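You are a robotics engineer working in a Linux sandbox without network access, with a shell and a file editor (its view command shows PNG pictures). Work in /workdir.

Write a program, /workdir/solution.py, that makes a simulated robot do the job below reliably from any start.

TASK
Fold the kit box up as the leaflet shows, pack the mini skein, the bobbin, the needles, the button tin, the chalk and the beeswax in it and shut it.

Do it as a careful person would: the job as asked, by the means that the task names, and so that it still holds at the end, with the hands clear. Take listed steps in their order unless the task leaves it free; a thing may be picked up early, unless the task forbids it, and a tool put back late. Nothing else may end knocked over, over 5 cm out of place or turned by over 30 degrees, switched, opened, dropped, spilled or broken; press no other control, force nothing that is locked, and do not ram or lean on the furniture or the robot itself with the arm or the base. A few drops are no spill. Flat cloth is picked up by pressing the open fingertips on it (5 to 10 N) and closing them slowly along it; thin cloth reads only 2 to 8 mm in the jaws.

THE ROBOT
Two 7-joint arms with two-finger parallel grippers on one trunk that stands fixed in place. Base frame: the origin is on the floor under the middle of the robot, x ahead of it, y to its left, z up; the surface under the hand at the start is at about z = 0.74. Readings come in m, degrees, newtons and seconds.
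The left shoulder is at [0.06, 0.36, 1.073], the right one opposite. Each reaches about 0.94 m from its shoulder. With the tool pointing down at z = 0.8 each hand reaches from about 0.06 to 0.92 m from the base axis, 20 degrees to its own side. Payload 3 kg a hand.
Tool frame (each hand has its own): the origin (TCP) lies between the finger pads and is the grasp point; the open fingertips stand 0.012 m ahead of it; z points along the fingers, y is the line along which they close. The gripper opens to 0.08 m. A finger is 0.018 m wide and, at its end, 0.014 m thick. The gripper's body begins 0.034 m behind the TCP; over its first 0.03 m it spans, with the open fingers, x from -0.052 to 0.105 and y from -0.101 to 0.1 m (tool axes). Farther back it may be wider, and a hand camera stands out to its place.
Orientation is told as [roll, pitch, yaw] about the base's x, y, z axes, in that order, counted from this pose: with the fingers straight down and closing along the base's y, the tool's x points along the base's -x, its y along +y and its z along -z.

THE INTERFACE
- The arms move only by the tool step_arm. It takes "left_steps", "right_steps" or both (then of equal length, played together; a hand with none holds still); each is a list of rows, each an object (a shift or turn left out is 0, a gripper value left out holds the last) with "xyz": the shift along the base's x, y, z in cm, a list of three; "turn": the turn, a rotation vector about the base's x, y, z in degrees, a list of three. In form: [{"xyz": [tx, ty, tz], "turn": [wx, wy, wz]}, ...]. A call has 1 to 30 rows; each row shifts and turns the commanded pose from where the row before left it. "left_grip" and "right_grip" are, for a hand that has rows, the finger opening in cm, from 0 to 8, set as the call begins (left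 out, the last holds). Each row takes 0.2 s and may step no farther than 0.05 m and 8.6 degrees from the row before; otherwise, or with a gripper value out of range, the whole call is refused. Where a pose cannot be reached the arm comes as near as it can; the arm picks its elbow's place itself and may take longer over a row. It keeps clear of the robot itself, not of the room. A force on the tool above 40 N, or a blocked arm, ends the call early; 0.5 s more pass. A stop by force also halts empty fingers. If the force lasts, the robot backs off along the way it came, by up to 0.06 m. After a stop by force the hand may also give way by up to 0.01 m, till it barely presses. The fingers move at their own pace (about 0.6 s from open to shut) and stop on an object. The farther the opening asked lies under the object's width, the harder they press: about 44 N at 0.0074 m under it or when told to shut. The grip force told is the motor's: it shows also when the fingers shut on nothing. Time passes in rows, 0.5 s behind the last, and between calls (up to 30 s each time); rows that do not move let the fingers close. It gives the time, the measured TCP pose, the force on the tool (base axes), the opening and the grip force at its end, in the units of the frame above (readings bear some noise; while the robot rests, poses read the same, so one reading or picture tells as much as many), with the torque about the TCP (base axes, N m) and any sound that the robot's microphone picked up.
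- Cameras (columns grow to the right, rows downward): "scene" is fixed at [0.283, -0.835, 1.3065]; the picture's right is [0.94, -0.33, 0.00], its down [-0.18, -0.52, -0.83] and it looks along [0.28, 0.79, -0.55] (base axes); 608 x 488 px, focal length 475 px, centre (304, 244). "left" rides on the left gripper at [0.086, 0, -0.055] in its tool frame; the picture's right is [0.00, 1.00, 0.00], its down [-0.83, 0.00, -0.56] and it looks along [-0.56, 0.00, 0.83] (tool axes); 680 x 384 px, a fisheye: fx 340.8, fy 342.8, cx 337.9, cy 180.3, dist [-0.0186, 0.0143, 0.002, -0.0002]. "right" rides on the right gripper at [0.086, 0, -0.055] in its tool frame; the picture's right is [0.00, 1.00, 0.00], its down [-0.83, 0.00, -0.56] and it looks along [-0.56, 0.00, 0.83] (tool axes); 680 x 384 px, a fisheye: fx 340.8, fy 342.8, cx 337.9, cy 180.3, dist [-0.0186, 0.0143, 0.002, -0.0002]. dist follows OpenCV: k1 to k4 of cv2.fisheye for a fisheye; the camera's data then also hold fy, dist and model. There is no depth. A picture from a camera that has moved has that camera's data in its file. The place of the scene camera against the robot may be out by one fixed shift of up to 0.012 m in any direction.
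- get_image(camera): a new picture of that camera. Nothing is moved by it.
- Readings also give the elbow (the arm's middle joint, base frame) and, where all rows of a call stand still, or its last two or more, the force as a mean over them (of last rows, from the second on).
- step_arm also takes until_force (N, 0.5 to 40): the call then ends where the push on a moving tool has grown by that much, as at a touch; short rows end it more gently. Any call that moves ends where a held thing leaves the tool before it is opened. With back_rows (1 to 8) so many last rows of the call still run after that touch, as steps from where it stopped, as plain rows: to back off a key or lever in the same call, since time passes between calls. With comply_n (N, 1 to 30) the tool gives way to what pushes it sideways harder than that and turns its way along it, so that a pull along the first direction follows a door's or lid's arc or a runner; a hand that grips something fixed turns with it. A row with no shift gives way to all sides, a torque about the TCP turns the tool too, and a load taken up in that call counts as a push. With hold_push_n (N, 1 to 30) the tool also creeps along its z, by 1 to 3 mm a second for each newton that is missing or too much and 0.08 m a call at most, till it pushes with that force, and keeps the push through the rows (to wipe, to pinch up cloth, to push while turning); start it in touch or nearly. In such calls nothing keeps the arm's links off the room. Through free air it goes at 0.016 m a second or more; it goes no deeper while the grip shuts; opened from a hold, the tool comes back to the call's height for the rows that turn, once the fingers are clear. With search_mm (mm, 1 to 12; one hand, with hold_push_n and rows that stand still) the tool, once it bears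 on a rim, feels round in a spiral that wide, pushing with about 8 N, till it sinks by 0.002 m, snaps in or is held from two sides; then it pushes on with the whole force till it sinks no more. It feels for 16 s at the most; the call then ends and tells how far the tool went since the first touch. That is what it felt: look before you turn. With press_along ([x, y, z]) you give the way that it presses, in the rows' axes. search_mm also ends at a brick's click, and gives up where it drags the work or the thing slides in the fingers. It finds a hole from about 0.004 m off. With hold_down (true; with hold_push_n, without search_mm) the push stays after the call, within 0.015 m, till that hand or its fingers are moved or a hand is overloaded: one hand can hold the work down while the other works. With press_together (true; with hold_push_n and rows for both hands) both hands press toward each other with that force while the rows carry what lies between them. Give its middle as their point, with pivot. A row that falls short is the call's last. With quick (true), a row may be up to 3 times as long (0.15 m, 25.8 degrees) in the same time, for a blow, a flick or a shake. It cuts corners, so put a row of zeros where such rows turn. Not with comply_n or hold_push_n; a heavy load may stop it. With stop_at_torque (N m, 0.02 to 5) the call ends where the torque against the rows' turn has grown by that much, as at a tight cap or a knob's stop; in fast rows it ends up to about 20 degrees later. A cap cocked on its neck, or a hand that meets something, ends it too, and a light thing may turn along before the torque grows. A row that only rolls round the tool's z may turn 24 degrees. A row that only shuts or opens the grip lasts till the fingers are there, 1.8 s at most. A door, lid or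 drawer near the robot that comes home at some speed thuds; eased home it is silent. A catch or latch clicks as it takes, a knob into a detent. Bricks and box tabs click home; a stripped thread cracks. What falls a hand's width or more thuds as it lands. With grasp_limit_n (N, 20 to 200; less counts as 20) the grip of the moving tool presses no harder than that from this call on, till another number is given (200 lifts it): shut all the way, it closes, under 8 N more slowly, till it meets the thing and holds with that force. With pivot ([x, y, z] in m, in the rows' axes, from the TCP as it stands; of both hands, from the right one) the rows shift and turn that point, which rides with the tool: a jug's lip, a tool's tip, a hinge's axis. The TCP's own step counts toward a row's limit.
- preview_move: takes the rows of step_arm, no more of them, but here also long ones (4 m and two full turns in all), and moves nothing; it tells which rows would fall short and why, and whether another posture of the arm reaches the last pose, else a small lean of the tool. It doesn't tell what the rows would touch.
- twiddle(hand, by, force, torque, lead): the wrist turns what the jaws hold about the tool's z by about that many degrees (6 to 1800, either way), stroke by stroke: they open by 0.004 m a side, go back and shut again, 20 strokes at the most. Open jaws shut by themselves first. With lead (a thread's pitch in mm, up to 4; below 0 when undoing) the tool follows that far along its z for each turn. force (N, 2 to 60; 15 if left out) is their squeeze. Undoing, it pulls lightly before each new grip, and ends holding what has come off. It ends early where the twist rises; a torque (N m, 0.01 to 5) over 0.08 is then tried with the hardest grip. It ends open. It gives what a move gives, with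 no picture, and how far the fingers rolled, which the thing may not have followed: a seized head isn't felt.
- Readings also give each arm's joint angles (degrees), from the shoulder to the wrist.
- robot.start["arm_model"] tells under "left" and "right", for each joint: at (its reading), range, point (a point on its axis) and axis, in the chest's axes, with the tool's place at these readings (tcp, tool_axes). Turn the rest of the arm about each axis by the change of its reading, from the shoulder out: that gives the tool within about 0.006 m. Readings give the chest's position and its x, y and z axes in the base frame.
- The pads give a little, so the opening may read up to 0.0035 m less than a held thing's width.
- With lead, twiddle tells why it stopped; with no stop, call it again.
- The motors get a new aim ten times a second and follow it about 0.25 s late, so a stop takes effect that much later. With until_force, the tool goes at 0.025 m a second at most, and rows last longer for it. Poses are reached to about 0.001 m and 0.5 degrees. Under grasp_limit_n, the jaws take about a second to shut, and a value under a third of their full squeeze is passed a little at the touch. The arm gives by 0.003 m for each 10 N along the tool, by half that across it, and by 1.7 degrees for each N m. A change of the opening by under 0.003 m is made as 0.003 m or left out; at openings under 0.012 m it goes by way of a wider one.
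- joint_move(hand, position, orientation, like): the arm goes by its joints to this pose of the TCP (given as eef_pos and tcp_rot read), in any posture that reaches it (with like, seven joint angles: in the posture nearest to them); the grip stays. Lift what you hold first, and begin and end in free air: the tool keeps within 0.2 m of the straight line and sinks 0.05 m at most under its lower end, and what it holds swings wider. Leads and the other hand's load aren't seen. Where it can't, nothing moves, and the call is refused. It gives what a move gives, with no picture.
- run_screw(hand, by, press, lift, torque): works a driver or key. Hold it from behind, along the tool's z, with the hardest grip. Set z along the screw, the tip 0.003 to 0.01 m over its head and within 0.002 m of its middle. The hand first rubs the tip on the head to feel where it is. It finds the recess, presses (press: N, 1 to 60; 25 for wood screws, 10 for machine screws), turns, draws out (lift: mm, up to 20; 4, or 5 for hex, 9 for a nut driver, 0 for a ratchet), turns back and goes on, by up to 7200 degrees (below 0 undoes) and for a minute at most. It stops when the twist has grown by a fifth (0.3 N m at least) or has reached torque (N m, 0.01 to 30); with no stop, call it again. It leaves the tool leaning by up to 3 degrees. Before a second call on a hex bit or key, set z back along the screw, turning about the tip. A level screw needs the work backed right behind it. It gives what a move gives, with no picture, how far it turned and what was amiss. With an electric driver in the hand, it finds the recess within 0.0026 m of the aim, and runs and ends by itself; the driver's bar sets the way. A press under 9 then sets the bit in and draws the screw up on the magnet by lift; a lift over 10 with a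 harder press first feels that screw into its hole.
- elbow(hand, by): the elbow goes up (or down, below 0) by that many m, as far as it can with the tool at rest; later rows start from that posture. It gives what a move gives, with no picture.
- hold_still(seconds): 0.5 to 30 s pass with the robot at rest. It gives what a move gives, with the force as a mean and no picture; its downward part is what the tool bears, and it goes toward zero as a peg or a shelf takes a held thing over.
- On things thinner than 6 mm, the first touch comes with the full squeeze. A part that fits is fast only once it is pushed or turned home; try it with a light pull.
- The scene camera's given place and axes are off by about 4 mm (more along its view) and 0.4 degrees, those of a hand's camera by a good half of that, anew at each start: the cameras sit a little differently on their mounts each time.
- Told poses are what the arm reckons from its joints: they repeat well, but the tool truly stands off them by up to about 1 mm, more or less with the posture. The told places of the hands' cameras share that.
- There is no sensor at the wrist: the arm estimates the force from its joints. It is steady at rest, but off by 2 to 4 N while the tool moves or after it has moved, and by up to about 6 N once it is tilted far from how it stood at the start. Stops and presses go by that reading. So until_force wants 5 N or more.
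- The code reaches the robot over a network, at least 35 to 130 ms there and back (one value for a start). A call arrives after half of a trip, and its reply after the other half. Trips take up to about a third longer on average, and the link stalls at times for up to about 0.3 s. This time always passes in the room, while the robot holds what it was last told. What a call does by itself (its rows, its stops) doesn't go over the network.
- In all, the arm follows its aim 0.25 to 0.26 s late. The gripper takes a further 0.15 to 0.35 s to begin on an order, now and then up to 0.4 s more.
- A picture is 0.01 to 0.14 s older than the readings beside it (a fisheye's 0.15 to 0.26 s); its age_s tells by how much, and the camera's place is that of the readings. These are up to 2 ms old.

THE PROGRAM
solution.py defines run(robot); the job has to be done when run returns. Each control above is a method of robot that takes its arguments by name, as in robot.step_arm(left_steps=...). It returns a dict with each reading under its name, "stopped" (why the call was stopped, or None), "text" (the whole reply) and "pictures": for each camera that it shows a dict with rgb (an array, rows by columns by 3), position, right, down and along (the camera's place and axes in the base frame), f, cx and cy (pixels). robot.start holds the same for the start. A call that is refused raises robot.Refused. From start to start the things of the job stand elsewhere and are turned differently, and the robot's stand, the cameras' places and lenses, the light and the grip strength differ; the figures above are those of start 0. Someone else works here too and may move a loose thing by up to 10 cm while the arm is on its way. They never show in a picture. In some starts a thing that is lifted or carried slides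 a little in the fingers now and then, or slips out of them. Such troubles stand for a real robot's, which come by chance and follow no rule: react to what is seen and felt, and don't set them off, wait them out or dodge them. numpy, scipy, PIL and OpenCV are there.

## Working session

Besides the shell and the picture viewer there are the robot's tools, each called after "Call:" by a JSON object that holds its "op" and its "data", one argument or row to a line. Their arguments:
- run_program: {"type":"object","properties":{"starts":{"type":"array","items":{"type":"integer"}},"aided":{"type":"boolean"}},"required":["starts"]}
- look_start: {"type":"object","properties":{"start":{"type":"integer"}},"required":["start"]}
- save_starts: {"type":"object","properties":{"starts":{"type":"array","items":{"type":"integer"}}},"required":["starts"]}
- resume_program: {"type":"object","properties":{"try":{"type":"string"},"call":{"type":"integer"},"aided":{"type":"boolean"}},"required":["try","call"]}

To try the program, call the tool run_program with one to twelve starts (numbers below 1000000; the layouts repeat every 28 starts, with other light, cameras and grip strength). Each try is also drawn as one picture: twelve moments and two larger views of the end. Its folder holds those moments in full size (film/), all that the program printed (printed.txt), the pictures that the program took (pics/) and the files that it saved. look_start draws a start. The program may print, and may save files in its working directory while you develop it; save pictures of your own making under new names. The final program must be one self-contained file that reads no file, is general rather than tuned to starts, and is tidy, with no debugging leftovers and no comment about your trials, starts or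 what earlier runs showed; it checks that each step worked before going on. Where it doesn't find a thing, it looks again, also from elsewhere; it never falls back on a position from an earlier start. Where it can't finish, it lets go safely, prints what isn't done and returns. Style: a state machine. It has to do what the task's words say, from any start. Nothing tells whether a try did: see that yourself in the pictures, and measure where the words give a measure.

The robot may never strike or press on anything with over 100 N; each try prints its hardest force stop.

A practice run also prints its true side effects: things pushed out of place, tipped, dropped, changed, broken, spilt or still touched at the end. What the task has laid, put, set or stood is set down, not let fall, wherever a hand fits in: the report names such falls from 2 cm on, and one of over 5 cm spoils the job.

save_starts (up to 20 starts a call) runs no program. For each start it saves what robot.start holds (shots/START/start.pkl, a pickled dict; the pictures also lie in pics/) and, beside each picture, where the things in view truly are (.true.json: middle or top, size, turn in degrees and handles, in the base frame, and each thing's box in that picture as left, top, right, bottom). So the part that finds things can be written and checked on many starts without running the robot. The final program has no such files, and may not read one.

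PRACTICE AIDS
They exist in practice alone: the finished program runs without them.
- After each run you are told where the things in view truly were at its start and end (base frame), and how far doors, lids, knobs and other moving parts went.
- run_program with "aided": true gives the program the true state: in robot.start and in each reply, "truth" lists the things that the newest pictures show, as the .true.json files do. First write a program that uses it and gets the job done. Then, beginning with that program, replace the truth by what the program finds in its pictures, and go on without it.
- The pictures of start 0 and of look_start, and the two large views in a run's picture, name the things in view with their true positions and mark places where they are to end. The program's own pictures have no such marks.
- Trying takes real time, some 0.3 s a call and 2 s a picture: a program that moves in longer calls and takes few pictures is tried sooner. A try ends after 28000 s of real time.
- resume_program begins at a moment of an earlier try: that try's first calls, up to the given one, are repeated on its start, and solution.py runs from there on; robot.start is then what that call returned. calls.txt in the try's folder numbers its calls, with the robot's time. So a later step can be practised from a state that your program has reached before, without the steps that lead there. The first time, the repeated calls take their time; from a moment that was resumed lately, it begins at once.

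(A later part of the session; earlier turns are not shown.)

```bash
cd /workdir && cat src/d_job.py && cat fin.sh mk.sh lg.sh res.py
```

```text
# ----------------------------------------------------------------------------------- looking

SUPPORT = 0.7        # the share of the box's border that has to be where it is expected
IN_SHAPE, HALF_HIDDEN = 0.003, 0.009   # misfits of a thing in full view and of one in the box
LOOKOUTS = (0.32, 0.5, 0.4)


class Eyes:
    """Keeps track of the box, the things and the table with the two hand cameras."""

    def __init__(self, arms):
        self.arms = arms
        self.mounts = dict.fromkeys(HANDS, np.zeros(6))
        self.table_colours = dict.fromkeys(HANDS)
        self.box = Box(Frame(), {})
        self.things = {}
        self.table = None
        self.lookouts = 0

    def develop(self, hand, shot):
        picture = Picture(hand, shot, self.mounts[hand], self.table_colours[hand])
        self.table_colours[hand] = picture.table
        return picture

    def picture(self, hand):
        return self.develop(hand, self.arms.ask("get_image", camera=hand)["pictures"][hand])

    def overlook(self, hands=HANDS):
        """Pictures of the table from high up, each time from another place."""
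        x = LOOKOUTS[self.lookouts % len(LOOKOUTS)]
        self.lookouts += 1
        for hand in hands:
            pose = at(x, {LEFT: 0.3, RIGHT: -0.15}[hand], TABLE_Z + 0.33, tool())
            fly(self.arms, hand, self.arms.frame.pose_from_base(pose))
        self.arms.move({hand: [self.arms.aimed(hand)] * 2 for hand in hands}, dict.fromkeys(hands, 0.08))
        return [self.picture(hand) for hand in hands]

    def in_tray(self, thing):
        return np.all(np.abs(self.box.frame.from_base([*thing.place, 0])[:2]) < HALF_U)

    def note_things(self, pictures):
        """Takes each thing's nearest sighting on the table."""
        edge = self.table.edge if self.table else 0.2
        sightings = [thing for picture in pictures for thing in spot_things(picture)
                     if thing.misfit < IN_SHAPE and thing.distance < 0.8
                     and thing.place[0] > edge and -0.6 < thing.place[1] < 0.65]
        found = {thing.name: thing for thing in sorted(sightings, key=lambda thing: -thing.distance)}
        self.things.update(found)
        return found

    def search_things(self):
        pictures = self.overlook([LEFT])
        go_home(self.arms, [LEFT])
        return self.note_things(pictures + [self.picture(LEFT)])

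    def survey(self):
        """Finds the flat blank, the cameras' true places on the hands, the things and the table."""
        pictures = self.overlook() + [self.develop(hand, self.arms.robot.start["pictures"][hand]) for hand in HANDS]
        self.box = search_table(self.box, pictures)
        self.arms.frame = self.box.frame
        go_home(self.arms)
        pictures += [self.picture(hand) for hand in HANDS]
        mounts = dict(self.mounts)
        self.box, support = fit_box(self.box, pictures, [], mounts)
        if support < SUPPORT:
            raise Setback("the flat box is not in sight")
        self.mounts = mounts
        self.note_things(pictures)
        self.table = Table(pictures, self.box, self.things.values())
        self.arms.free_corner = np.array([self.table.free_to - 0.17, self.table.end - 0.15])

    def refit(self, box, pictures, doubtful):
        for name in doubtful:
            box = search_angle(box, name, pictures)
        return fit_box(box, pictures, [name for name, angle in box.angles.items() if angle or name in doubtful])

    def track_box(self, pictures, doubtful=()):
        """Updates the box from these pictures; tells whether it is about where it was."""
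        box, support = self.refit(self.box, pictures, doubtful)
        if support < SUPPORT:
            box, support = self.refit(search_table(self.box, pictures), pictures, doubtful)
        if support < SUPPORT:
            box, support = self.refit(box, pictures, list(PANELS)[1:])
        if support < SUPPORT:
            raise Setback("the box is not in sight")
        stayed = box.frame.is_near(self.box.frame, 0.03, 6)
        self.box, self.arms.frame = box, box.frame
        return stayed

    def find_box(self, *doubtful):
        """Looks at the box from both ends and measures the creases in doubt."""
        self.box = Box(self.arms.frame, self.box.angles)
        for _ in range(3):
            go_home(self.arms)
            try:
                if self.track_box([self.picture(hand) for hand in HANDS], doubtful):
                    return self.box.angles
            except Setback:
                self.track_box(self.overlook(), doubtful)
        raise Setback("the box does not keep its place")

    def expect(self, angles):
        self.box = self.box.folded(angles)


# ----------------------------------------------------------------------------------- the job

UPRIGHT = 84
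ROLLED = {"front wall": 90, "wall top": 88, "inner wall": 92}
SPRUNG = {"back wall": 50, "lid": 40, "flap": 45}
SHUT = {"back wall": 88, "lid": 92, "flap": 88}


class Job:
    """A state machine. A state looks whether its step is done and then names the next state;
    else it does some of that step and stays. A setback also keeps it in its state."""

    def __init__(self, robot):
        self.arms = Arms(robot)
        self.eyes = Eyes(self.arms)
        self.packed = set()
        self.attempts = dict.fromkeys(KINDS, 0)
        self.latched = False
        self.states = {  # what is left to do in each, and how often it may be entered
            self.survey: ("find the box and the things", 4),
            self.place_blank: ("lay the flat box where the hands can work on it", 14),
            self.fold_sides: ("fold the side walls up", 8),
            self.fold_front_ears: ("fold the front ears in", 5),
            self.fold_front: ("fold the front wall and lock its tabs", 6),
            self.fold_back_ears: ("fold the back ears in", 5),
            self.fold_lid: ("fold the back wall and the lid's flap", 5),
            self.fold_wings: ("fold the lid's wings", 8),
            self.pack: ("pack the things", 24),
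            self.shut: ("shut the lid", 8),
        }

    def run(self, state):
        entries = dict.fromkeys(self.states, 0)
        while state and entries[state] < self.states[state][1]:
            entries[state] += 1
            try:
                state = state()
            except Setback as setback:
                print(f"Setback while trying to {self.states[state][0]}: {setback}")
                self.recover()
        if state:
            order = list(self.states)
            print("Not done:", "; ".join(self.states[each][0] for each in order[order.index(state):]))
        else:
            print("The box is folded, packed and shut.")

    def recover(self):
        for _ in range(3):
            try:
                return back_off(self.arms)
            except Setback as setback:
                print(f"Setback while backing off: {setback}")

    def place_for(self, room):
        loose = [thing for thing in self.eyes.things.values() if thing.name not in self.packed]
        return work_place(self.eyes.table, loose, room)

    def survey(self):
        if not self.eyes.table:
            self.eyes.survey()
        else:
            self.eyes.search_things()
        return self.place_blank if len(self.eyes.things) == len(KINDS) or self.eyes.lookouts > 2 else self.survey

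    def place_blank(self):
        self.eyes.find_box()
        goal = self.place_for(SIDES_ROOM)
        if self.arms.frame.is_near(goal, 0.01, 3):
            return self.fold_sides
        drag_blank(self.arms, goal)
        return self.place_blank

    def fold_sides(self):
        names = {side: panel_name(side, "wall") for side in (NEAR, FAR)}
        angles = self.eyes.find_box(*names.values())
        if angles[names[NEAR]] < 15 and not self.arms.frame.is_near(self.place_for(SIDES_ROOM), 0.025, 6):
            return self.place_blank
        for side, name in names.items():
            if angles[name] < UPRIGHT:
                SideFold(self.arms, side, HALF_U, WALL, 0, angles[names[-side]] < 45).run(angles[name], 147, 15)
                self.eyes.expect({name: 87})
                return self.fold_sides
        return self.fold_front_ears

    def ears_out(self, end):
        names = {side: panel_name(side, "ear", end) for side in (FAR, NEAR)}
        angles = self.eyes.find_box(*names.values())
        return [side for side, name in names.items() if angles[name] < 60]

    def fold_front_ears(self):
        sides = self.ears_out(FRONT)
        for side in sides:
            fold_ear(self.arms, side, FRONT)
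            self.eyes.expect({panel_name(side, "ear", FRONT): 92})
            slide_tray(self.arms, self.place_for(EAR_ROOM), HANDS)
            leave_wall(self.arms, RIGHT)
        return self.fold_front_ears if sides else self.fold_front

    def fold_front(self):
        angles = self.eyes.find_box(*ROLLED)
        if angles["front wall"] < 70:
            self.arms.clicks, self.latched = 0, False
        elif self.latched:
            return self.fold_back_ears
        take_wall(self.arms, RIGHT, FAR, BACK)
        slide_tray(self.arms, self.place_for(FRONT_ROOM), [RIGHT])
        self.arms.travel(LEFT, before_front(), 0)
        self.arms.set_grip(LEFT, 2 * HALF_OPEN, rows=1)
        if angles["front wall"] < 30:
            raise_front(self.arms)
            self.eyes.expect({"front wall": 44})
        if angles["wall top"] + angles["inner wall"] < 35:
            bend_wall_top(self.arms)
        else:
            right_rolled_front(self.arms)
        self.eyes.expect({"front wall": 50, "wall top": 45, "inner wall": 40})
        roll_front(self.arms)
        latch_front(self.arms)
        self.eyes.expect(ROLLED)
        seat_front(self.arms)
        leave_wall(self.arms, RIGHT)
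        slide_tray(self.arms, self.place_for(BACK_ROOM), [LEFT])
        self.latched = True
        leave_front(self.arms)
        return self.fold_front

    def fold_back_ears(self):
        sides = self.ears_out(BACK)
        for side in sides:
            fold_ear(self.arms, side, BACK)
            self.eyes.expect({panel_name(side, "ear", BACK): 92})
            slide_tray(self.arms, self.place_for(BACK_ROOM), HANDS)
            leave_wall(self.arms, LEFT)
        return self.fold_back_ears if sides else self.fold_lid

    def fold_lid(self):
        if self.eyes.find_box("back wall", "flap")["flap"] > 30:
            return self.fold_wings
        take_wall(self.arms, LEFT, FAR, FRONT)
        slide_tray(self.arms, self.place_for(BACK_ROOM), [LEFT])
        raise_lid(self.arms)
        self.eyes.expect({"back wall": 1, "flap": 48})
        return self.fold_lid

    def fold_wings(self):
        names = {side: panel_name(side, "wing") for side in (NEAR, FAR)}
        angles = self.eyes.find_box(*names.values())
        for side, name in names.items():
            if angles[name] < 89:
                SideFold(self.arms, side, LID_U, WING, WING_V, angles[names[-side]] < 45).run(angles[name], 162, 6)
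                self.eyes.expect({name: 95})
                return self.fold_wings
        take_front(self.arms)
        slide_tray(self.arms, self.place_for(PACKING_ROOM), [LEFT])
        leave_front(self.arms)
        self.eyes.find_box()
        return self.pack

    def pack(self):
        waiting = [name for name in KINDS if name not in self.packed]
        if waiting and waiting[0] in self.eyes.things:
            self.fetch(waiting[0])
            return self.pack
        self.take_stock()
        return self.shut if len(self.packed) == len(KINDS) else self.pack

    def reach_for(self, name):
        return Reach(self.arms, self.eyes.table, [other for other in self.eyes.things.values() if other.name != name])

    def hover_over(self, name):
        """Takes the left hand over a thing until a close look finds it under the open jaws."""
        for _ in range(4):
            known, reach = self.eyes.things.pop(name), self.reach_for(name)
            grasp = reach.grasp(known)
            if grasp.hand_room < LEAST_ROOM:
                nudge = reach.nudge(known)
                fly_over(self.arms, nudge.hover, nudge.yaw)
            else:
                fly_over(self.arms, grasp.place, grasp.yaw)
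            thing = self.eyes.note_things([self.eyes.picture(LEFT)]).get(name)
            if not thing or np.linalg.norm(thing.place - known.place) < 0.02:
                return thing
        raise Setback(f"the {name} does not keep its place")

    def fetch(self, name):
        """Puts a thing in the box, or first nudges it where it is hemmed in or was missed thrice.
        One that has slipped into the box and cannot be gripped there stays as it lies."""
        eyes = self.eyes
        fell_in = eyes.in_tray(eyes.things[name])
        thing = self.hover_over(name)
        if not thing and not fell_in:
            raise Setback(f"the {name} is not where it was")
        self.attempts[name] += 1
        reach = self.reach_for(name)
        grasp = thing and reach.grasp(thing)
        awkward = not thing or grasp.hand_room < LEAST_ROOM or grasp.finger_room < 0 or self.attempts[name] > 3
        if not awkward:
            self.put_in(thing, grasp)
        elif not thing or eyes.in_tray(thing):
            self.packed.add(name)
        else:
            nudge = reach.nudge(thing)
            nudge_thing(self.arms, nudge)
            eyes.things[name], self.attempts[name] = nudge.thing, 0

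    def put_in(self, thing, grasp):
        arms, eyes, kind = self.arms, self.eyes, KINDS[thing.name]
        pick(arms, grasp, kind.width)
        try:
            carry(arms, grasp, kind.slot[0])
            eyes.track_box([eyes.picture(RIGHT)])
            put(arms, kind.slot)
            self.packed.add(thing.name)
        except Setback:
            if holds_thing(arms):
                put_back(arms)
            raise
        finally:
            eyes.things[thing.name] = thing._replace(place=arms.tcp(LEFT)[0][:2], yaw=arms.frame.yaw + PUT_YAW)

    def take_stock(self):
        """Looks into the box, and over the table unless every thing shows where it was put."""
        arms, eyes = self.arms, self.eyes
        eyes.find_box()
        arms.move({RIGHT: [at(0, -0.1, 0.2, across(RIGHT))] * 3})
        seen = {thing.name for hand in HANDS for thing in spot_things(eyes.picture(hand))
                if thing.misfit < HALF_HIDDEN and eyes.in_tray(thing)}
        go_home(arms, [RIGHT])
        if len(seen & self.packed) < len(KINDS):
            outside = {name for name, thing in eyes.search_things().items() if not eyes.in_tray(thing)}
            self.packed = (self.packed | seen) - outside

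    def shut(self):
        angles = self.eyes.find_box(*SHUT)
        slope = angles["back wall"] + angles["lid"]
        if slope > 170 and angles["flap"] > 70:
            return None
        if slope < 15:
            stand_lid(self.arms)
            self.eyes.expect({"back wall": 28})
            return self.shut
        if angles["lid"] < 15 or slope < 40:
            sweep_lid_up(self.arms, slope)
        else:
            shove_lid_up(self.arms)
        self.eyes.expect(SPRUNG)
        tuck_flap(self.arms)
        self.eyes.expect(SHUT)
        press_lid_home(self.arms)
        return self.shut


def run(robot):
    job = Job(robot)
    job.run(job.survey)
#!/bin/bash
cd /workdir; cat src/a_base.py src/b_*.py src/c_*.py src/d_job.py > solution.py; python3 -m py_compile solution.py
#!/bin/bash
cd /workdir; cat src/a_base.py $(ls src/b_*.py src/c_*.py src/d_*.py 2>/dev/null) src/dev.py "$@" > solution.py; python3 -m py_compile solution.py
#!/bin/bash
# short digest of a run's log
f=$(ls -d /workdir/runs/$1*)/log.txt
grep -E '\*\*\*|STOP|\[h' $f | cut -c1-170
grep -E '^===' $f | awk '{print $2}' | uniq -c | awk '{printf "%s:%s ",$2,$1}'; echo
echo "minq $(grep -o 'q=[0-9.]*' $f | grep -v 'q=0.00' | sort | head -3 | tr '\n' ' ') maxF $(grep -oE ' F-?[0-9]+,-?[0-9]+,-?[0-9]+' $f | tr -d F | awk -F, '{print int(sqrt($1*$1+$2*$2+$3*$3))}' | sort -n | tail -3 | tr '\n' ' ') latch calls $(grep -c latch_fron $f)"
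# usage: res.py runs/X/state_NNN_name.pkl [extra python lines] -> e.py, builds solution
import sys,zlib,base64,re,os
f=sys.argv[1]; n,name=re.match(r'state_(\d+)_(\w+)\.pkl',os.path.basename(f)).groups()
open('/workdir/e.py','w').write(f"RESUME=({name!r},{base64.b64encode(zlib.compress(open(f,'rb').read()))!r},{int(n)})\n"+'\n'.join(sys.argv[2:])+'\n')
os.system('/workdir/mk.sh e.py'); print('resume at call',int(n))
```

```bash
cd /workdir && cat src/a_base.py
```

```text
"""Fold the kit box up as the leaflet shows, pack the six things in it and shut it.

Work is planned in the box frame: the origin lies on the table under the middle of the box's
floor, u runs across the box away from the robot, v from the lid toward the front wall, z up.
A hand's pose is the point between its fingertips together with its rotation matrix.
"""
from typing import NamedTuple

import cv2
import numpy as np
from scipy.optimize import least_squares
from scipy.spatial.transform import Rotation

LEFT, RIGHT = "left", "right"
HANDS = (LEFT, RIGHT)
OTHER = {LEFT: RIGHT, RIGHT: LEFT}
OWN_SIDE = {LEFT: 1, RIGHT: -1}
NEAR, FAR = -1, 1
BACK, FRONT = -1, 1

TABLE_Z = 0.74
TIP = 0.012          # from the TCP to the fingertips
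FINGER = 0.009       # half a finger's width
FINGER_THICK = 0.014

# The blank, from crease to crease.
HALF_CARD = 0.0015
HALF_U, HALF_V = 0.1015, 0.1065
WALL = 0.053
EAR_V = 0.103
WALL_TOP = 0.0067
INNER = 0.051
BACK_WALL = 0.0525
LID = 0.203
LID_U = 0.097
WING = 0.045
WING_V = -0.26
FLAP = 0.045
LID_END = HALF_V + BACK_WALL + LID


# ---------------------------------------------------------------------------------- geometry

def sind(a):
    return np.sin(np.radians(a))


def cosd(a):
    return np.cos(np.radians(a))


def heading(a):
    return np.array([cosd(a), sind(a)])


def turn(axis, degrees):
    return Rotation.from_euler(axis, degrees, degrees=True).as_matrix()


DOWN = np.diag([-1.0, 1.0, -1.0])


def tool(yaw=0.0, lean_u=0.0, lean_v=0.0):
    """Fingers down, closing along v at yaw 0, the wrist leaning toward +u and +v."""
    return turn("x", -lean_v) @ turn("y", lean_u) @ turn("z", yaw) @ DOWN


def across(hand, lean=0.0):
    """Fingers closing along u, with the camera and the lean on the hand's own side."""
    return tool(-90 * OWN_SIDE[hand], 0, OWN_SIDE[hand] * lean)


def at(u, v, z, rotation):
    return np.array([u, v, z], float), rotation


def shifted(pose, du=0.0, dv=0.0, dz=0.0):
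    return pose[0] + [du, dv, dz], pose[1]


def pad_at(u, vz, lean, offset=0.0, up=0.0):
    """Fingers closing along v; the hand's point `offset` along the jaws and `up` the finger
    from the fingertips lies at (u, *vz)."""
    return np.array([u, *vz]) - turn("x", -lean) @ [0, offset, up], tool(0, 0, lean)


class Frame:
    """A place and turn on the table top."""

    def __init__(self, x=0.0, y=0.0, yaw=0.0):
        self.x, self.y, self.yaw = float(x), float(y), float(yaw)
        self.origin = np.array([x, y, TABLE_Z])
        self.axes = turn("z", yaw)

    def to_base(self, points):
        return np.asarray(points, float) @ self.axes.T + self.origin

    def from_base(self, points):
        return (np.asarray(points, float) - self.origin) @ self.axes

    def pose_to_base(self, pose):
        return self.to_base(pose[0]), self.axes @ pose[1]

    def pose_from_base(self, pose):
        return self.from_base(pose[0]), self.axes.T @ pose[1]

    def is_near(self, other, metres, degrees):
        return np.linalg.norm(self.origin - other.origin) < metres and abs(self.yaw - other.yaw) < degrees

    def toward(self, other, share):
        return Frame(*(a + (b - a) * share for a, b in
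                       zip((self.x, self.y, self.yaw), (other.x, other.y, other.yaw))))


# -------------------------------------------------------------------------------------- arms

class Setback(Exception):
    """A step did not go as planned."""


class Chain:
    """An arm's joints. Its swivel is how far the elbow is turned from upright to the left."""

    FOLDED = 0.238   # from shoulder to wrist, with the elbow a little short of its stop

    def __init__(self, start, hand):
        model = start["arm_model"][hand]
        chest, axes = np.array(start["chest position"]), np.array(start["chest axes"])
        self.rest = np.array(model["at"])
        self.limits = np.array(model["range"]).T
        self.points = chest + np.array(model["point"]) @ axes
        self.axes = np.array(model["axis"]) @ axes
        self.tcp = chest + np.array(model["tcp"]) @ axes
        self.rotation = (np.array(model["tool_axes"]) @ axes).T

    def forward(self, angles):
        """The TCP, the tool's rotation and a point on each joint's axis."""
        turns = Rotation.from_rotvec(self.axes * (angles - self.rest)[:, None], degrees=True).as_matrix()
        rotation, shift, points = np.eye(3), np.zeros(3), []
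        for point, joint in zip(self.points, turns):
            points.append(rotation @ point + shift)
            shift = shift + rotation @ (point - joint @ point)
            rotation = rotation @ joint
        return rotation @ self.tcp + shift, rotation @ self.rotation, np.array(points)

    @staticmethod
    def swivel(points):
        shoulder, elbow, wrist = points[[1, 3, 5]]
        left = np.cross([0, 0, 1], wrist - shoulder)
        up = np.cross(wrist - shoulder, left)
        out = elbow - shoulder
        return np.degrees(np.arctan2(out @ left / np.linalg.norm(left), out @ up / np.linalg.norm(up)))

    def eased(self, tip, rotation):
        """The hand's rotation, leaned away from the shoulder as far as the folded arm needs it."""
        way = tip - self.points[0]
        along = (self.tcp - self.points[5]) @ self.rotation[:, 2]
        aside = np.linalg.norm(np.cross(self.tcp - self.points[5], self.rotation[:, 2]))
        lean = Rotation.from_rotvec(np.cross([0, 0, 1], way) / np.hypot(*way[:2]), degrees=True).as_matrix()
        for _ in range(35):
            flange = way - (TIP + along) * rotation[:, 2]
            outward = way * [1, 1, 0] - rotation[:, 2] * (way[:2] @ rotation[:2, 2])
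            if np.linalg.norm(flange - aside * outward / np.linalg.norm(outward)) > self.FOLDED:
                break
            rotation = lean @ rotation
        return rotation

    def solve(self, tcp, rotation, swivel):
        """Joint angles for that pose and swivel with the elbow above the arm, or None."""
        def errors(angles):
            place, axes, points = self.forward(angles)
            return np.r_[place - tcp, 0.3 * Rotation.from_matrix(axes @ rotation.T).as_rotvec(),
                         0.002 * (self.swivel(points) - swivel), 1e-6 * angles[2]]

        way = tcp - self.points[0]
        bearing = np.degrees(np.arctan2(way[1], way[0])) * np.sign(self.axes[0, 2])
        bounds = self.limits + [[3], [-3]]
        bounds[:, 4] = -100, 100
        for roll in (-45, -150, 60):
            fit = least_squares(errors, [bearing, 20, 0, 110, 0, 50, roll], max_nfev=40, bounds=bounds)
            if np.linalg.norm(fit.fun[:6]) < 0.001:
                return fit.x
        return None


class Arms:
    """Moves the hands through poses given in `frame`."""

    MAX_ROWS = 30
    ROW_TURN = 8.0

    def __init__(self, robot):
        self.robot = robot
        self.reply = robot.start
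        self.frame = Frame()
        self.clicks = 0
        self.free_corner = np.array([0.6, 0.38])  # the (x, y) up to which the left hand may swing about
        self.chains = {hand: Chain(robot.start, hand) for hand in HANDS}
        self.aim = {hand: self.tcp(hand) for hand in HANDS}

    def ask(self, name, **arguments):
        try:
            reply = getattr(self.robot, name)(**arguments)
        except self.robot.Refused as refusal:
            raise Setback(f"{name} was refused: {refusal}") from refusal
        self.clicks += reply["text"].count("click")
        return reply

    def call(self, name, **arguments):
        """Asks for a motion and keeps its readings."""
        self.reply = self.ask(name, **arguments)
        return self.reply

    def tcp(self, hand):
        rotation = turn("xyz", self.reply[hand + "_tcp_rot"]) @ DOWN
        return np.array(self.reply[hand + "_eef_pos"]), rotation

    def tip_pose(self, tcp):
        return self.frame.pose_from_base((tcp[0] + TIP * tcp[1][:, 2], tcp[1]))

    def pose(self, hand):
        """Where the hand is."""
        return self.tip_pose(self.tcp(hand))

    def aimed(self, hand):
        """Where the hand was told to be."""
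        return self.tip_pose(self.aim[hand])

    def force(self, hand):
        reading = self.reply.get(hand + "_mean force", self.reply[hand + "_ft_force"])
        return np.array(reading) @ self.frame.axes

    def opening(self, hand):
        return self.reply[hand + "_gripper_width"]

    def swivel(self, hand):
        return Chain.swivel(self.chains[hand].forward(np.array(self.reply[hand + "_joint angles"]))[2])

    def tcp_for(self, hand, pose, may_lean=True):
        tip, rotation = self.frame.pose_to_base(pose)
        if may_lean:
            rotation = self.chains[hand].eased(tip, rotation)
        return tip - TIP * rotation[:, 2], rotation

    def rows(self, paths, step, may_lean):
        """Cuts the hands' paths into rows, so that they pass their poses together."""
        count = max(len(path) for path in paths.values())
        rows = {hand: [] for hand in paths}
        now = {hand: self.aim[hand] for hand in paths}
        for k in range(count):
            legs = {}
            for hand, path in paths.items():
                tcp, rotation = self.tcp_for(hand, path[min(k, len(path) - 1)], may_lean)
                swing = Rotation.from_matrix(rotation @ now[hand][1].T).as_rotvec(degrees=True)
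                legs[hand] = tcp - now[hand][0], swing
                now[hand] = tcp, rotation
            parts = 1 + int(max(max(np.linalg.norm(shift) / step, np.linalg.norm(swing) / self.ROW_TURN)
                                for shift, swing in legs.values()) - 1e-6)
            for hand, (shift, swing) in legs.items():
                row = {"xyz": (shift * 100 / parts).tolist(), "turn": (swing / parts).tolist()}
                rows[hand] += [row] * parts
        return rows, now

    def move(self, paths, grip=None, step=0.04, may_lean=True, **options):
        """Runs each hand through its list of poses; `grip` gives openings in metres."""
        rows, ends = self.rows(paths, step, may_lean)
        options.update({hand + "_grip": 100 * width for hand, width in (grip or {}).items()})
        for first in range(0, len(next(iter(rows.values()))), self.MAX_ROWS):
            steps = {hand + "_steps": rows[hand][first:first + self.MAX_ROWS] for hand in rows}
            reply = self.call("step_arm", **steps, **options)
            short = [hand for hand in rows if hand + " hand out of reach" in reply["text"]]
            if reply["stopped"] or short:
                for hand in HANDS if reply["stopped"] else rows:
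                    self.aim[hand] = self.tcp(hand)
                raise Setback(reply["stopped"] or f"the {short[0]} hand fell short")
        self.aim.update(ends)

    def creep(self, poses, grip, step, rest=0):
        """A short move on the table top, where a fingertip's chatter can trip the force stop."""
        for tries_left in (2, 1, 0):
            try:
                return self.move({hand: [pose] * (1 + rest) for hand, pose in poses.items()}, grip, step)
            except Setback:
                if not tries_left:
                    raise

    def travel(self, hand, pose, swivel):
        """Goes through free air by the joints and arrives with the elbow at that swivel."""
        tcp, rotation = self.tcp_for(hand, pose)
        angles = self.chains[hand].solve(tcp, rotation, swivel)
        if angles is None:
            raise Setback(f"the {hand} hand has no posture for its goal")
        reply = self.call("joint_move", hand=hand, position=tcp.tolist(), like=angles.tolist(),
                          orientation=Rotation.from_matrix(rotation @ DOWN).as_euler("xyz", degrees=True).tolist())
        if reply["stopped"]:
            self.aim = {each: self.tcp(each) for each in HANDS}
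            raise Setback(reply["stopped"])
        self.aim[hand] = tcp, rotation

    def touch_down(self, hand, z, step, force):
        """Lowers the hand to that height, or until it touches; gives the height it has reached."""
        pose = self.aimed(hand)
        try:
            self.move({hand: [shifted(pose, dz=z - pose[0][2])]}, step=step, until_force=force)
        except Setback:
            if "as much as was asked" not in self.reply["text"]:
                raise
        return self.aimed(hand)[0][2]

    def set_grip(self, hand, width, rows=5, **options):
        self.move({hand: [self.aimed(hand)] * rows}, {hand: width}, may_lean=False, **options)

    def wait(self, seconds):
        self.call("hold_still", seconds=seconds)
```

```bash
cd /workdir && cat src/dev.py; cat /tmp/x.py
```

```text
# ---- dev harness ----
np.set_printoptions(precision=4, suppress=True, linewidth=200)
AB={'left side':'LS','right side':'RS','left front ear':'LFE','right front ear':'RFE','left back ear':'LBE','right back ear':'RBE','front wall':'FW','wall top':'WT','inner wall':'IW','back wall':'BW','lid':'LID','left lid wing':'LW','right lid wing':'RW','lid flap':'FL'}
import sys, builtins
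_LOG=open('log.txt','a')
LOUD=False
def dprint(*a):
    builtins.print(*a,file=_LOG,flush=True)
    if LOUD: builtins.print(*a)
_MODEL={'left': {'at': [-13.8, -38.74, 2.68, 157.16, 1.88, 61.6, -12.63], 'range': [[-164.0, 164.0], [-99.0, 99.0], [-164.0, 164.0], [6.0, 174.0], [-164.0, 164.0], [-33.0, 179.0], [-209.0, 119.0]], 'point': [[0.06, 0.36, 0.0], [0.06, 0.36, 0.0], [-0.1321, 0.3128, 0.2465], [-0.0687, 0.3244, 0.298], [0.2997, 0.4041, 0.1877], [0.2997, 0.4041, 0.1877], [0.3855, 0.4233, 0.0807]], 'axis': [[0.0, 0.0, -1.0], [-0.2386, 0.9711, 0.0], [0.6078, 0.1493, -0.7799], [-0.2029, 0.9788, 0.0293], [-0.8581, -0.1921, 0.4762], [-0.2183, 0.9759, 0.0004], [0.0006, -0.0003, 1.0]], 'slides': [False, False, False, False, False, False, False], 'tcp': [0.3855, 0.4234, -0.0193], 'tool_axes': [[-1.0, 0.0004, 0.0006], [0.0004, 1.0, 0.0003], [-0.0006, 0.0003, -1.0]]}, 'right': {'at': [35.13, 10.5, 4.61, 106.44, -0.93, 63.12, 40.11], 'range': [[-164.0, 164.0], [-99.0, 99.0], [-164.0, 164.0], [6.0, 174.0], [-164.0, 164.0], [-33.0, 179.0], [-209.0, 119.0]], 'point': [[0.06, -0.36, 0.0], [0.06, -0.36, 0.0], [0.1071, -0.3269, 0.3107], [0.1694, -0.2749, 0.2957], [0.4608, -0.0314, 0.1956], [0.4608, -0.0314, 0.1956], [0.5281, 0.0253, 0.0885]], 'axis': [[0.0, 0.0, 1.0], [-0.5755, 0.8178, 0.0], [0.149, 0.1048, 0.9833], [-0.6382, 0.7697, 0.0146], [0.6823, 0.5743, -0.4524], [-0.6439, 0.7651, 0.0001], [-0.0004, -0.0001, -1.0]], 'slides': [False, False, False, False, False, False, False], 'tcp': [0.5281, 0.0252, -0.0115], 'tool_axes': [[-1.0, 0.0004, 0.0004], [0.0004, 1.0, -0.0001], [-0.0004, -0.0001, -1.0]]}}
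class DevArms(Arms):
    def __init__(s,robot):
        robot.start.setdefault('arm_model',_MODEL); s.T={}; s.n=0; s.A={}; s.quiet=False; s.shown={}; super().__init__(robot); s.upd(robot.start)
    def upd(s,r):
        for t in r.get('truth',[]) or []:
            s.T[t['name']]=t
            k=t['name'][8:]
            if k in AB: s.A[AB[k]]=t['now']
    def ask(s,name,**a):
        s.n+=1; r=super().ask(name,**a); s.upd(r); return r
    def true_frame(s):
        b=s.T['kit box']; return Frame(b['centre'][0],b['centre'][1],b['yaw']%360-180)
    def state(s,all=False):
        if 'kit box' not in s.T: return ''
        b=s.T['kit box']; c=s.frame.from_base(b['centre'])*1000
        ch={k:round(v) for k,v in s.A.items() if all or round(v)!=s.shown.get(k,0)}; s.shown.update(ch)
        return f" | {c[0]:.0f},{c[1]:.0f} y{b['yaw']%360-180-s.frame.yaw:.0f}"+(f" t{b['tilt']}" if b['tilt'] else '')+' '+' '.join(f'{k}={v}' for k,v in ch.items())
    def log(s,hs=HANDS,tag=''):
        fr=sys._getframe(2)
        while fr.f_code.co_name in('set_grip','move','wait','creep','touch_down'): fr=fr.f_back
        m=f"#{s.n} {tag or fr.f_code.co_name[:10]}"
        f=lambda a,d=0:','.join(f'{x:.{d}f}' for x in a)
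        for h in hs:
            m+=f" {h[0].upper()} {f(s.pose(h)[0]*1000)} F{f(s.force(h))}"+(f" w{s.opening(h)*1000:.1f}g{s.reply[h+'_gripper_force']:.0f}" if 0.0003<s.opening(h)<0.079 else '')
            m+=f" s{s.swivel(h):.0f}"
            if h==LEFT and s.reply['left_elbow'][1]>0.385: m+=f" EL{s.reply['left_elbow'][1]:.2f}"
        if s.reply['stopped']: m+=' STOP '+str(s.reply['stopped'])[:80]
        for l in s.reply['text'].split('\n'):
            if not l.startswith(('t:','left_','right_','chest','stopped in','stops so far')) and 'joints allow' not in l and l.strip(): m+=' ['+l[:200]+']'
        dprint(f"{s.reply['t']:.0f}s "+m+s.state())
    def move(s,paths,*a,tag='',**k):
        try: super().move(paths,*a,**k)
        finally: s.log(paths,tag)
    def travel(s,h,*a):
        try: super().travel(h,*a)
        finally: s.log([h],'travel')
    def wait(s,t):
        super().wait(t); s.log()
    def pic(s,c):
        r=s.call('get_image',camera=c); dprint('   pic',c,s.state(True)); return r['pictures'][c]
LONG={'RS':'near wall','LS':'far wall','RFE':'near front ear','LFE':'far front ear','RBE':'near back ear','LBE':'far back ear','FW':'front wall','WT':'wall top','IW':'inner wall','BW':'back wall','LID':'lid','RW':'near wing','LW':'far wing','FL':'flap'}
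import time, pickle
class DevEyes(Eyes):
    def report(s,tag):
        a=s.arms; m=f'   == {tag} #{a.n} ({s.box.frame.x:.3f},{s.box.frame.y:.3f},{s.box.frame.yaw:.1f}) q={s.q:.2f}'
        if 'kit box' in a.T:
            t=a.true_frame(); m+=f' err {(s.box.frame.x-t.x)*1e3:.1f},{(s.box.frame.y-t.y)*1e3:.1f},{s.box.frame.yaw-t.yaw:.1f}'
        m+=' '+' '.join(f'{k}={s.box.angles[n]:.0f}'+(f'/{a.A[k]:.0f}' if k in a.A else '') for k,n in LONG.items() if s.box.angles[n] or abs(a.A.get(k,0))>1)
        dprint(m)
    q=0
    def refit(s,*x):
        b,s.q=super().refit(*x); return b,s.q
    def track_box(s,*x):
        t=time.process_time()
        try: return super().track_box(*x)
        finally: s.report(f'track {time.process_time()-t:.1f}s')
    def survey(s):
        super().survey(); s.report('survey'); dprint('   table',s.table.edge,s.table.end,len(s.table.obstacles),{h:(m*1e3).round(1) for h,m in s.mounts.items()})
    def note_things(s,p):
        f=super().note_things(p); T=s.arms.T
        dprint('   things',' '.join(f"{n[:4]}"+(f"({(t.place[0]-T[n]['centre'][0])*1e3:.0f},{(t.place[1]-T[n]['centre'][1])*1e3:.0f})" if n in T else f"{t.place.round(3)}")+f"m{t.misfit*1e3:.1f}" for n,t in f.items()))
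        return f
_Arms,_Eyes=Arms,Eyes
Arms,Eyes=DevArms,DevEyes
def print(*a):
    builtins.print(*a); dprint('***',*a)
def save(j,tag):
    e=j.eyes; pickle.dump(dict(mounts=e.mounts,tc=e.table_colours,frame=(j.arms.frame.x,j.arms.frame.y,j.arms.frame.yaw),angles=e.box.angles,things={n:tuple(t) for n,t in e.things.items()},table=e.table and e.table.__dict__,packed=j.packed,latched=j.latched),open(f'state_{j.arms.n:03d}_{tag}.pkl','wb'))
def load(j,d):
    e=j.eyes; e.mounts=d['mounts']; e.table_colours=d['tc']; j.arms.frame=Frame(*d['frame']); e.box=Box(j.arms.frame,d['angles']); e.things={n:Thing(*t) for n,t in d['things'].items()}
    e.table=Table.__new__(Table); e.table.__dict__=d['table']; j.packed=d['packed']; j.latched=d['latched']; o=e.table.obstacles; e.table.free_to=o[np.abs(o[:,1]+0.2)<0.35,0].min(initial=1); j.arms.free_corner=np.array([e.table.free_to-0.17,e.table.end-0.15])
STATES=['survey','place_blank','fold_sides','fold_front_ears','fold_front','fold_back_ears','fold_lid','fold_wings','pack','shut']
class Stop(Exception): pass
STOP=None; RESUME=None; MAXSET=6
def wrap(name):
    f=getattr(Job,name)
    def g(j):
        dprint(f'=== {name} #{j.arms.n}'); save(j,name)
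        if name==STOP or j.setbacks>=MAXSET: raise Stop
        try: return f(j)
        except Setback: j.setbacks+=1; raise
    setattr(Job,name,g)
for _n in STATES: wrap(_n)
Job.setbacks=0
def run(robot):
    j=Job(robot)
    try:
        if RESUME:
            import base64,zlib
            load(j,pickle.loads(zlib.decompress(base64.b64decode(RESUME[1])))); j.arms.n=RESUME[2]; j.run(getattr(j,RESUME[0]))
        else: j.run(j.survey)
    except Stop: print('stopped')
    print('END',j.arms.state(True))
_m=DevArms.move
def move(s,paths,*a,**k):
    n=max(len(p) for p in paths.values())
    if n<9: return _m(s,paths,*a,**k)
    for i in range(0,n,4):
        _m(s,{h:p[min(i,len(p)-1):i+4] for h,p in paths.items()},*a,tag=sys._getframe(1).f_code.co_name[:8],**k)
DevArms.move=move
_t=tuck_flap
def tuck_flap(a): a.pic("scene"); _t(a)
_p=press_lid_home
def press_lid_home(a): _p(a); a.wait(5); raise Stop
```

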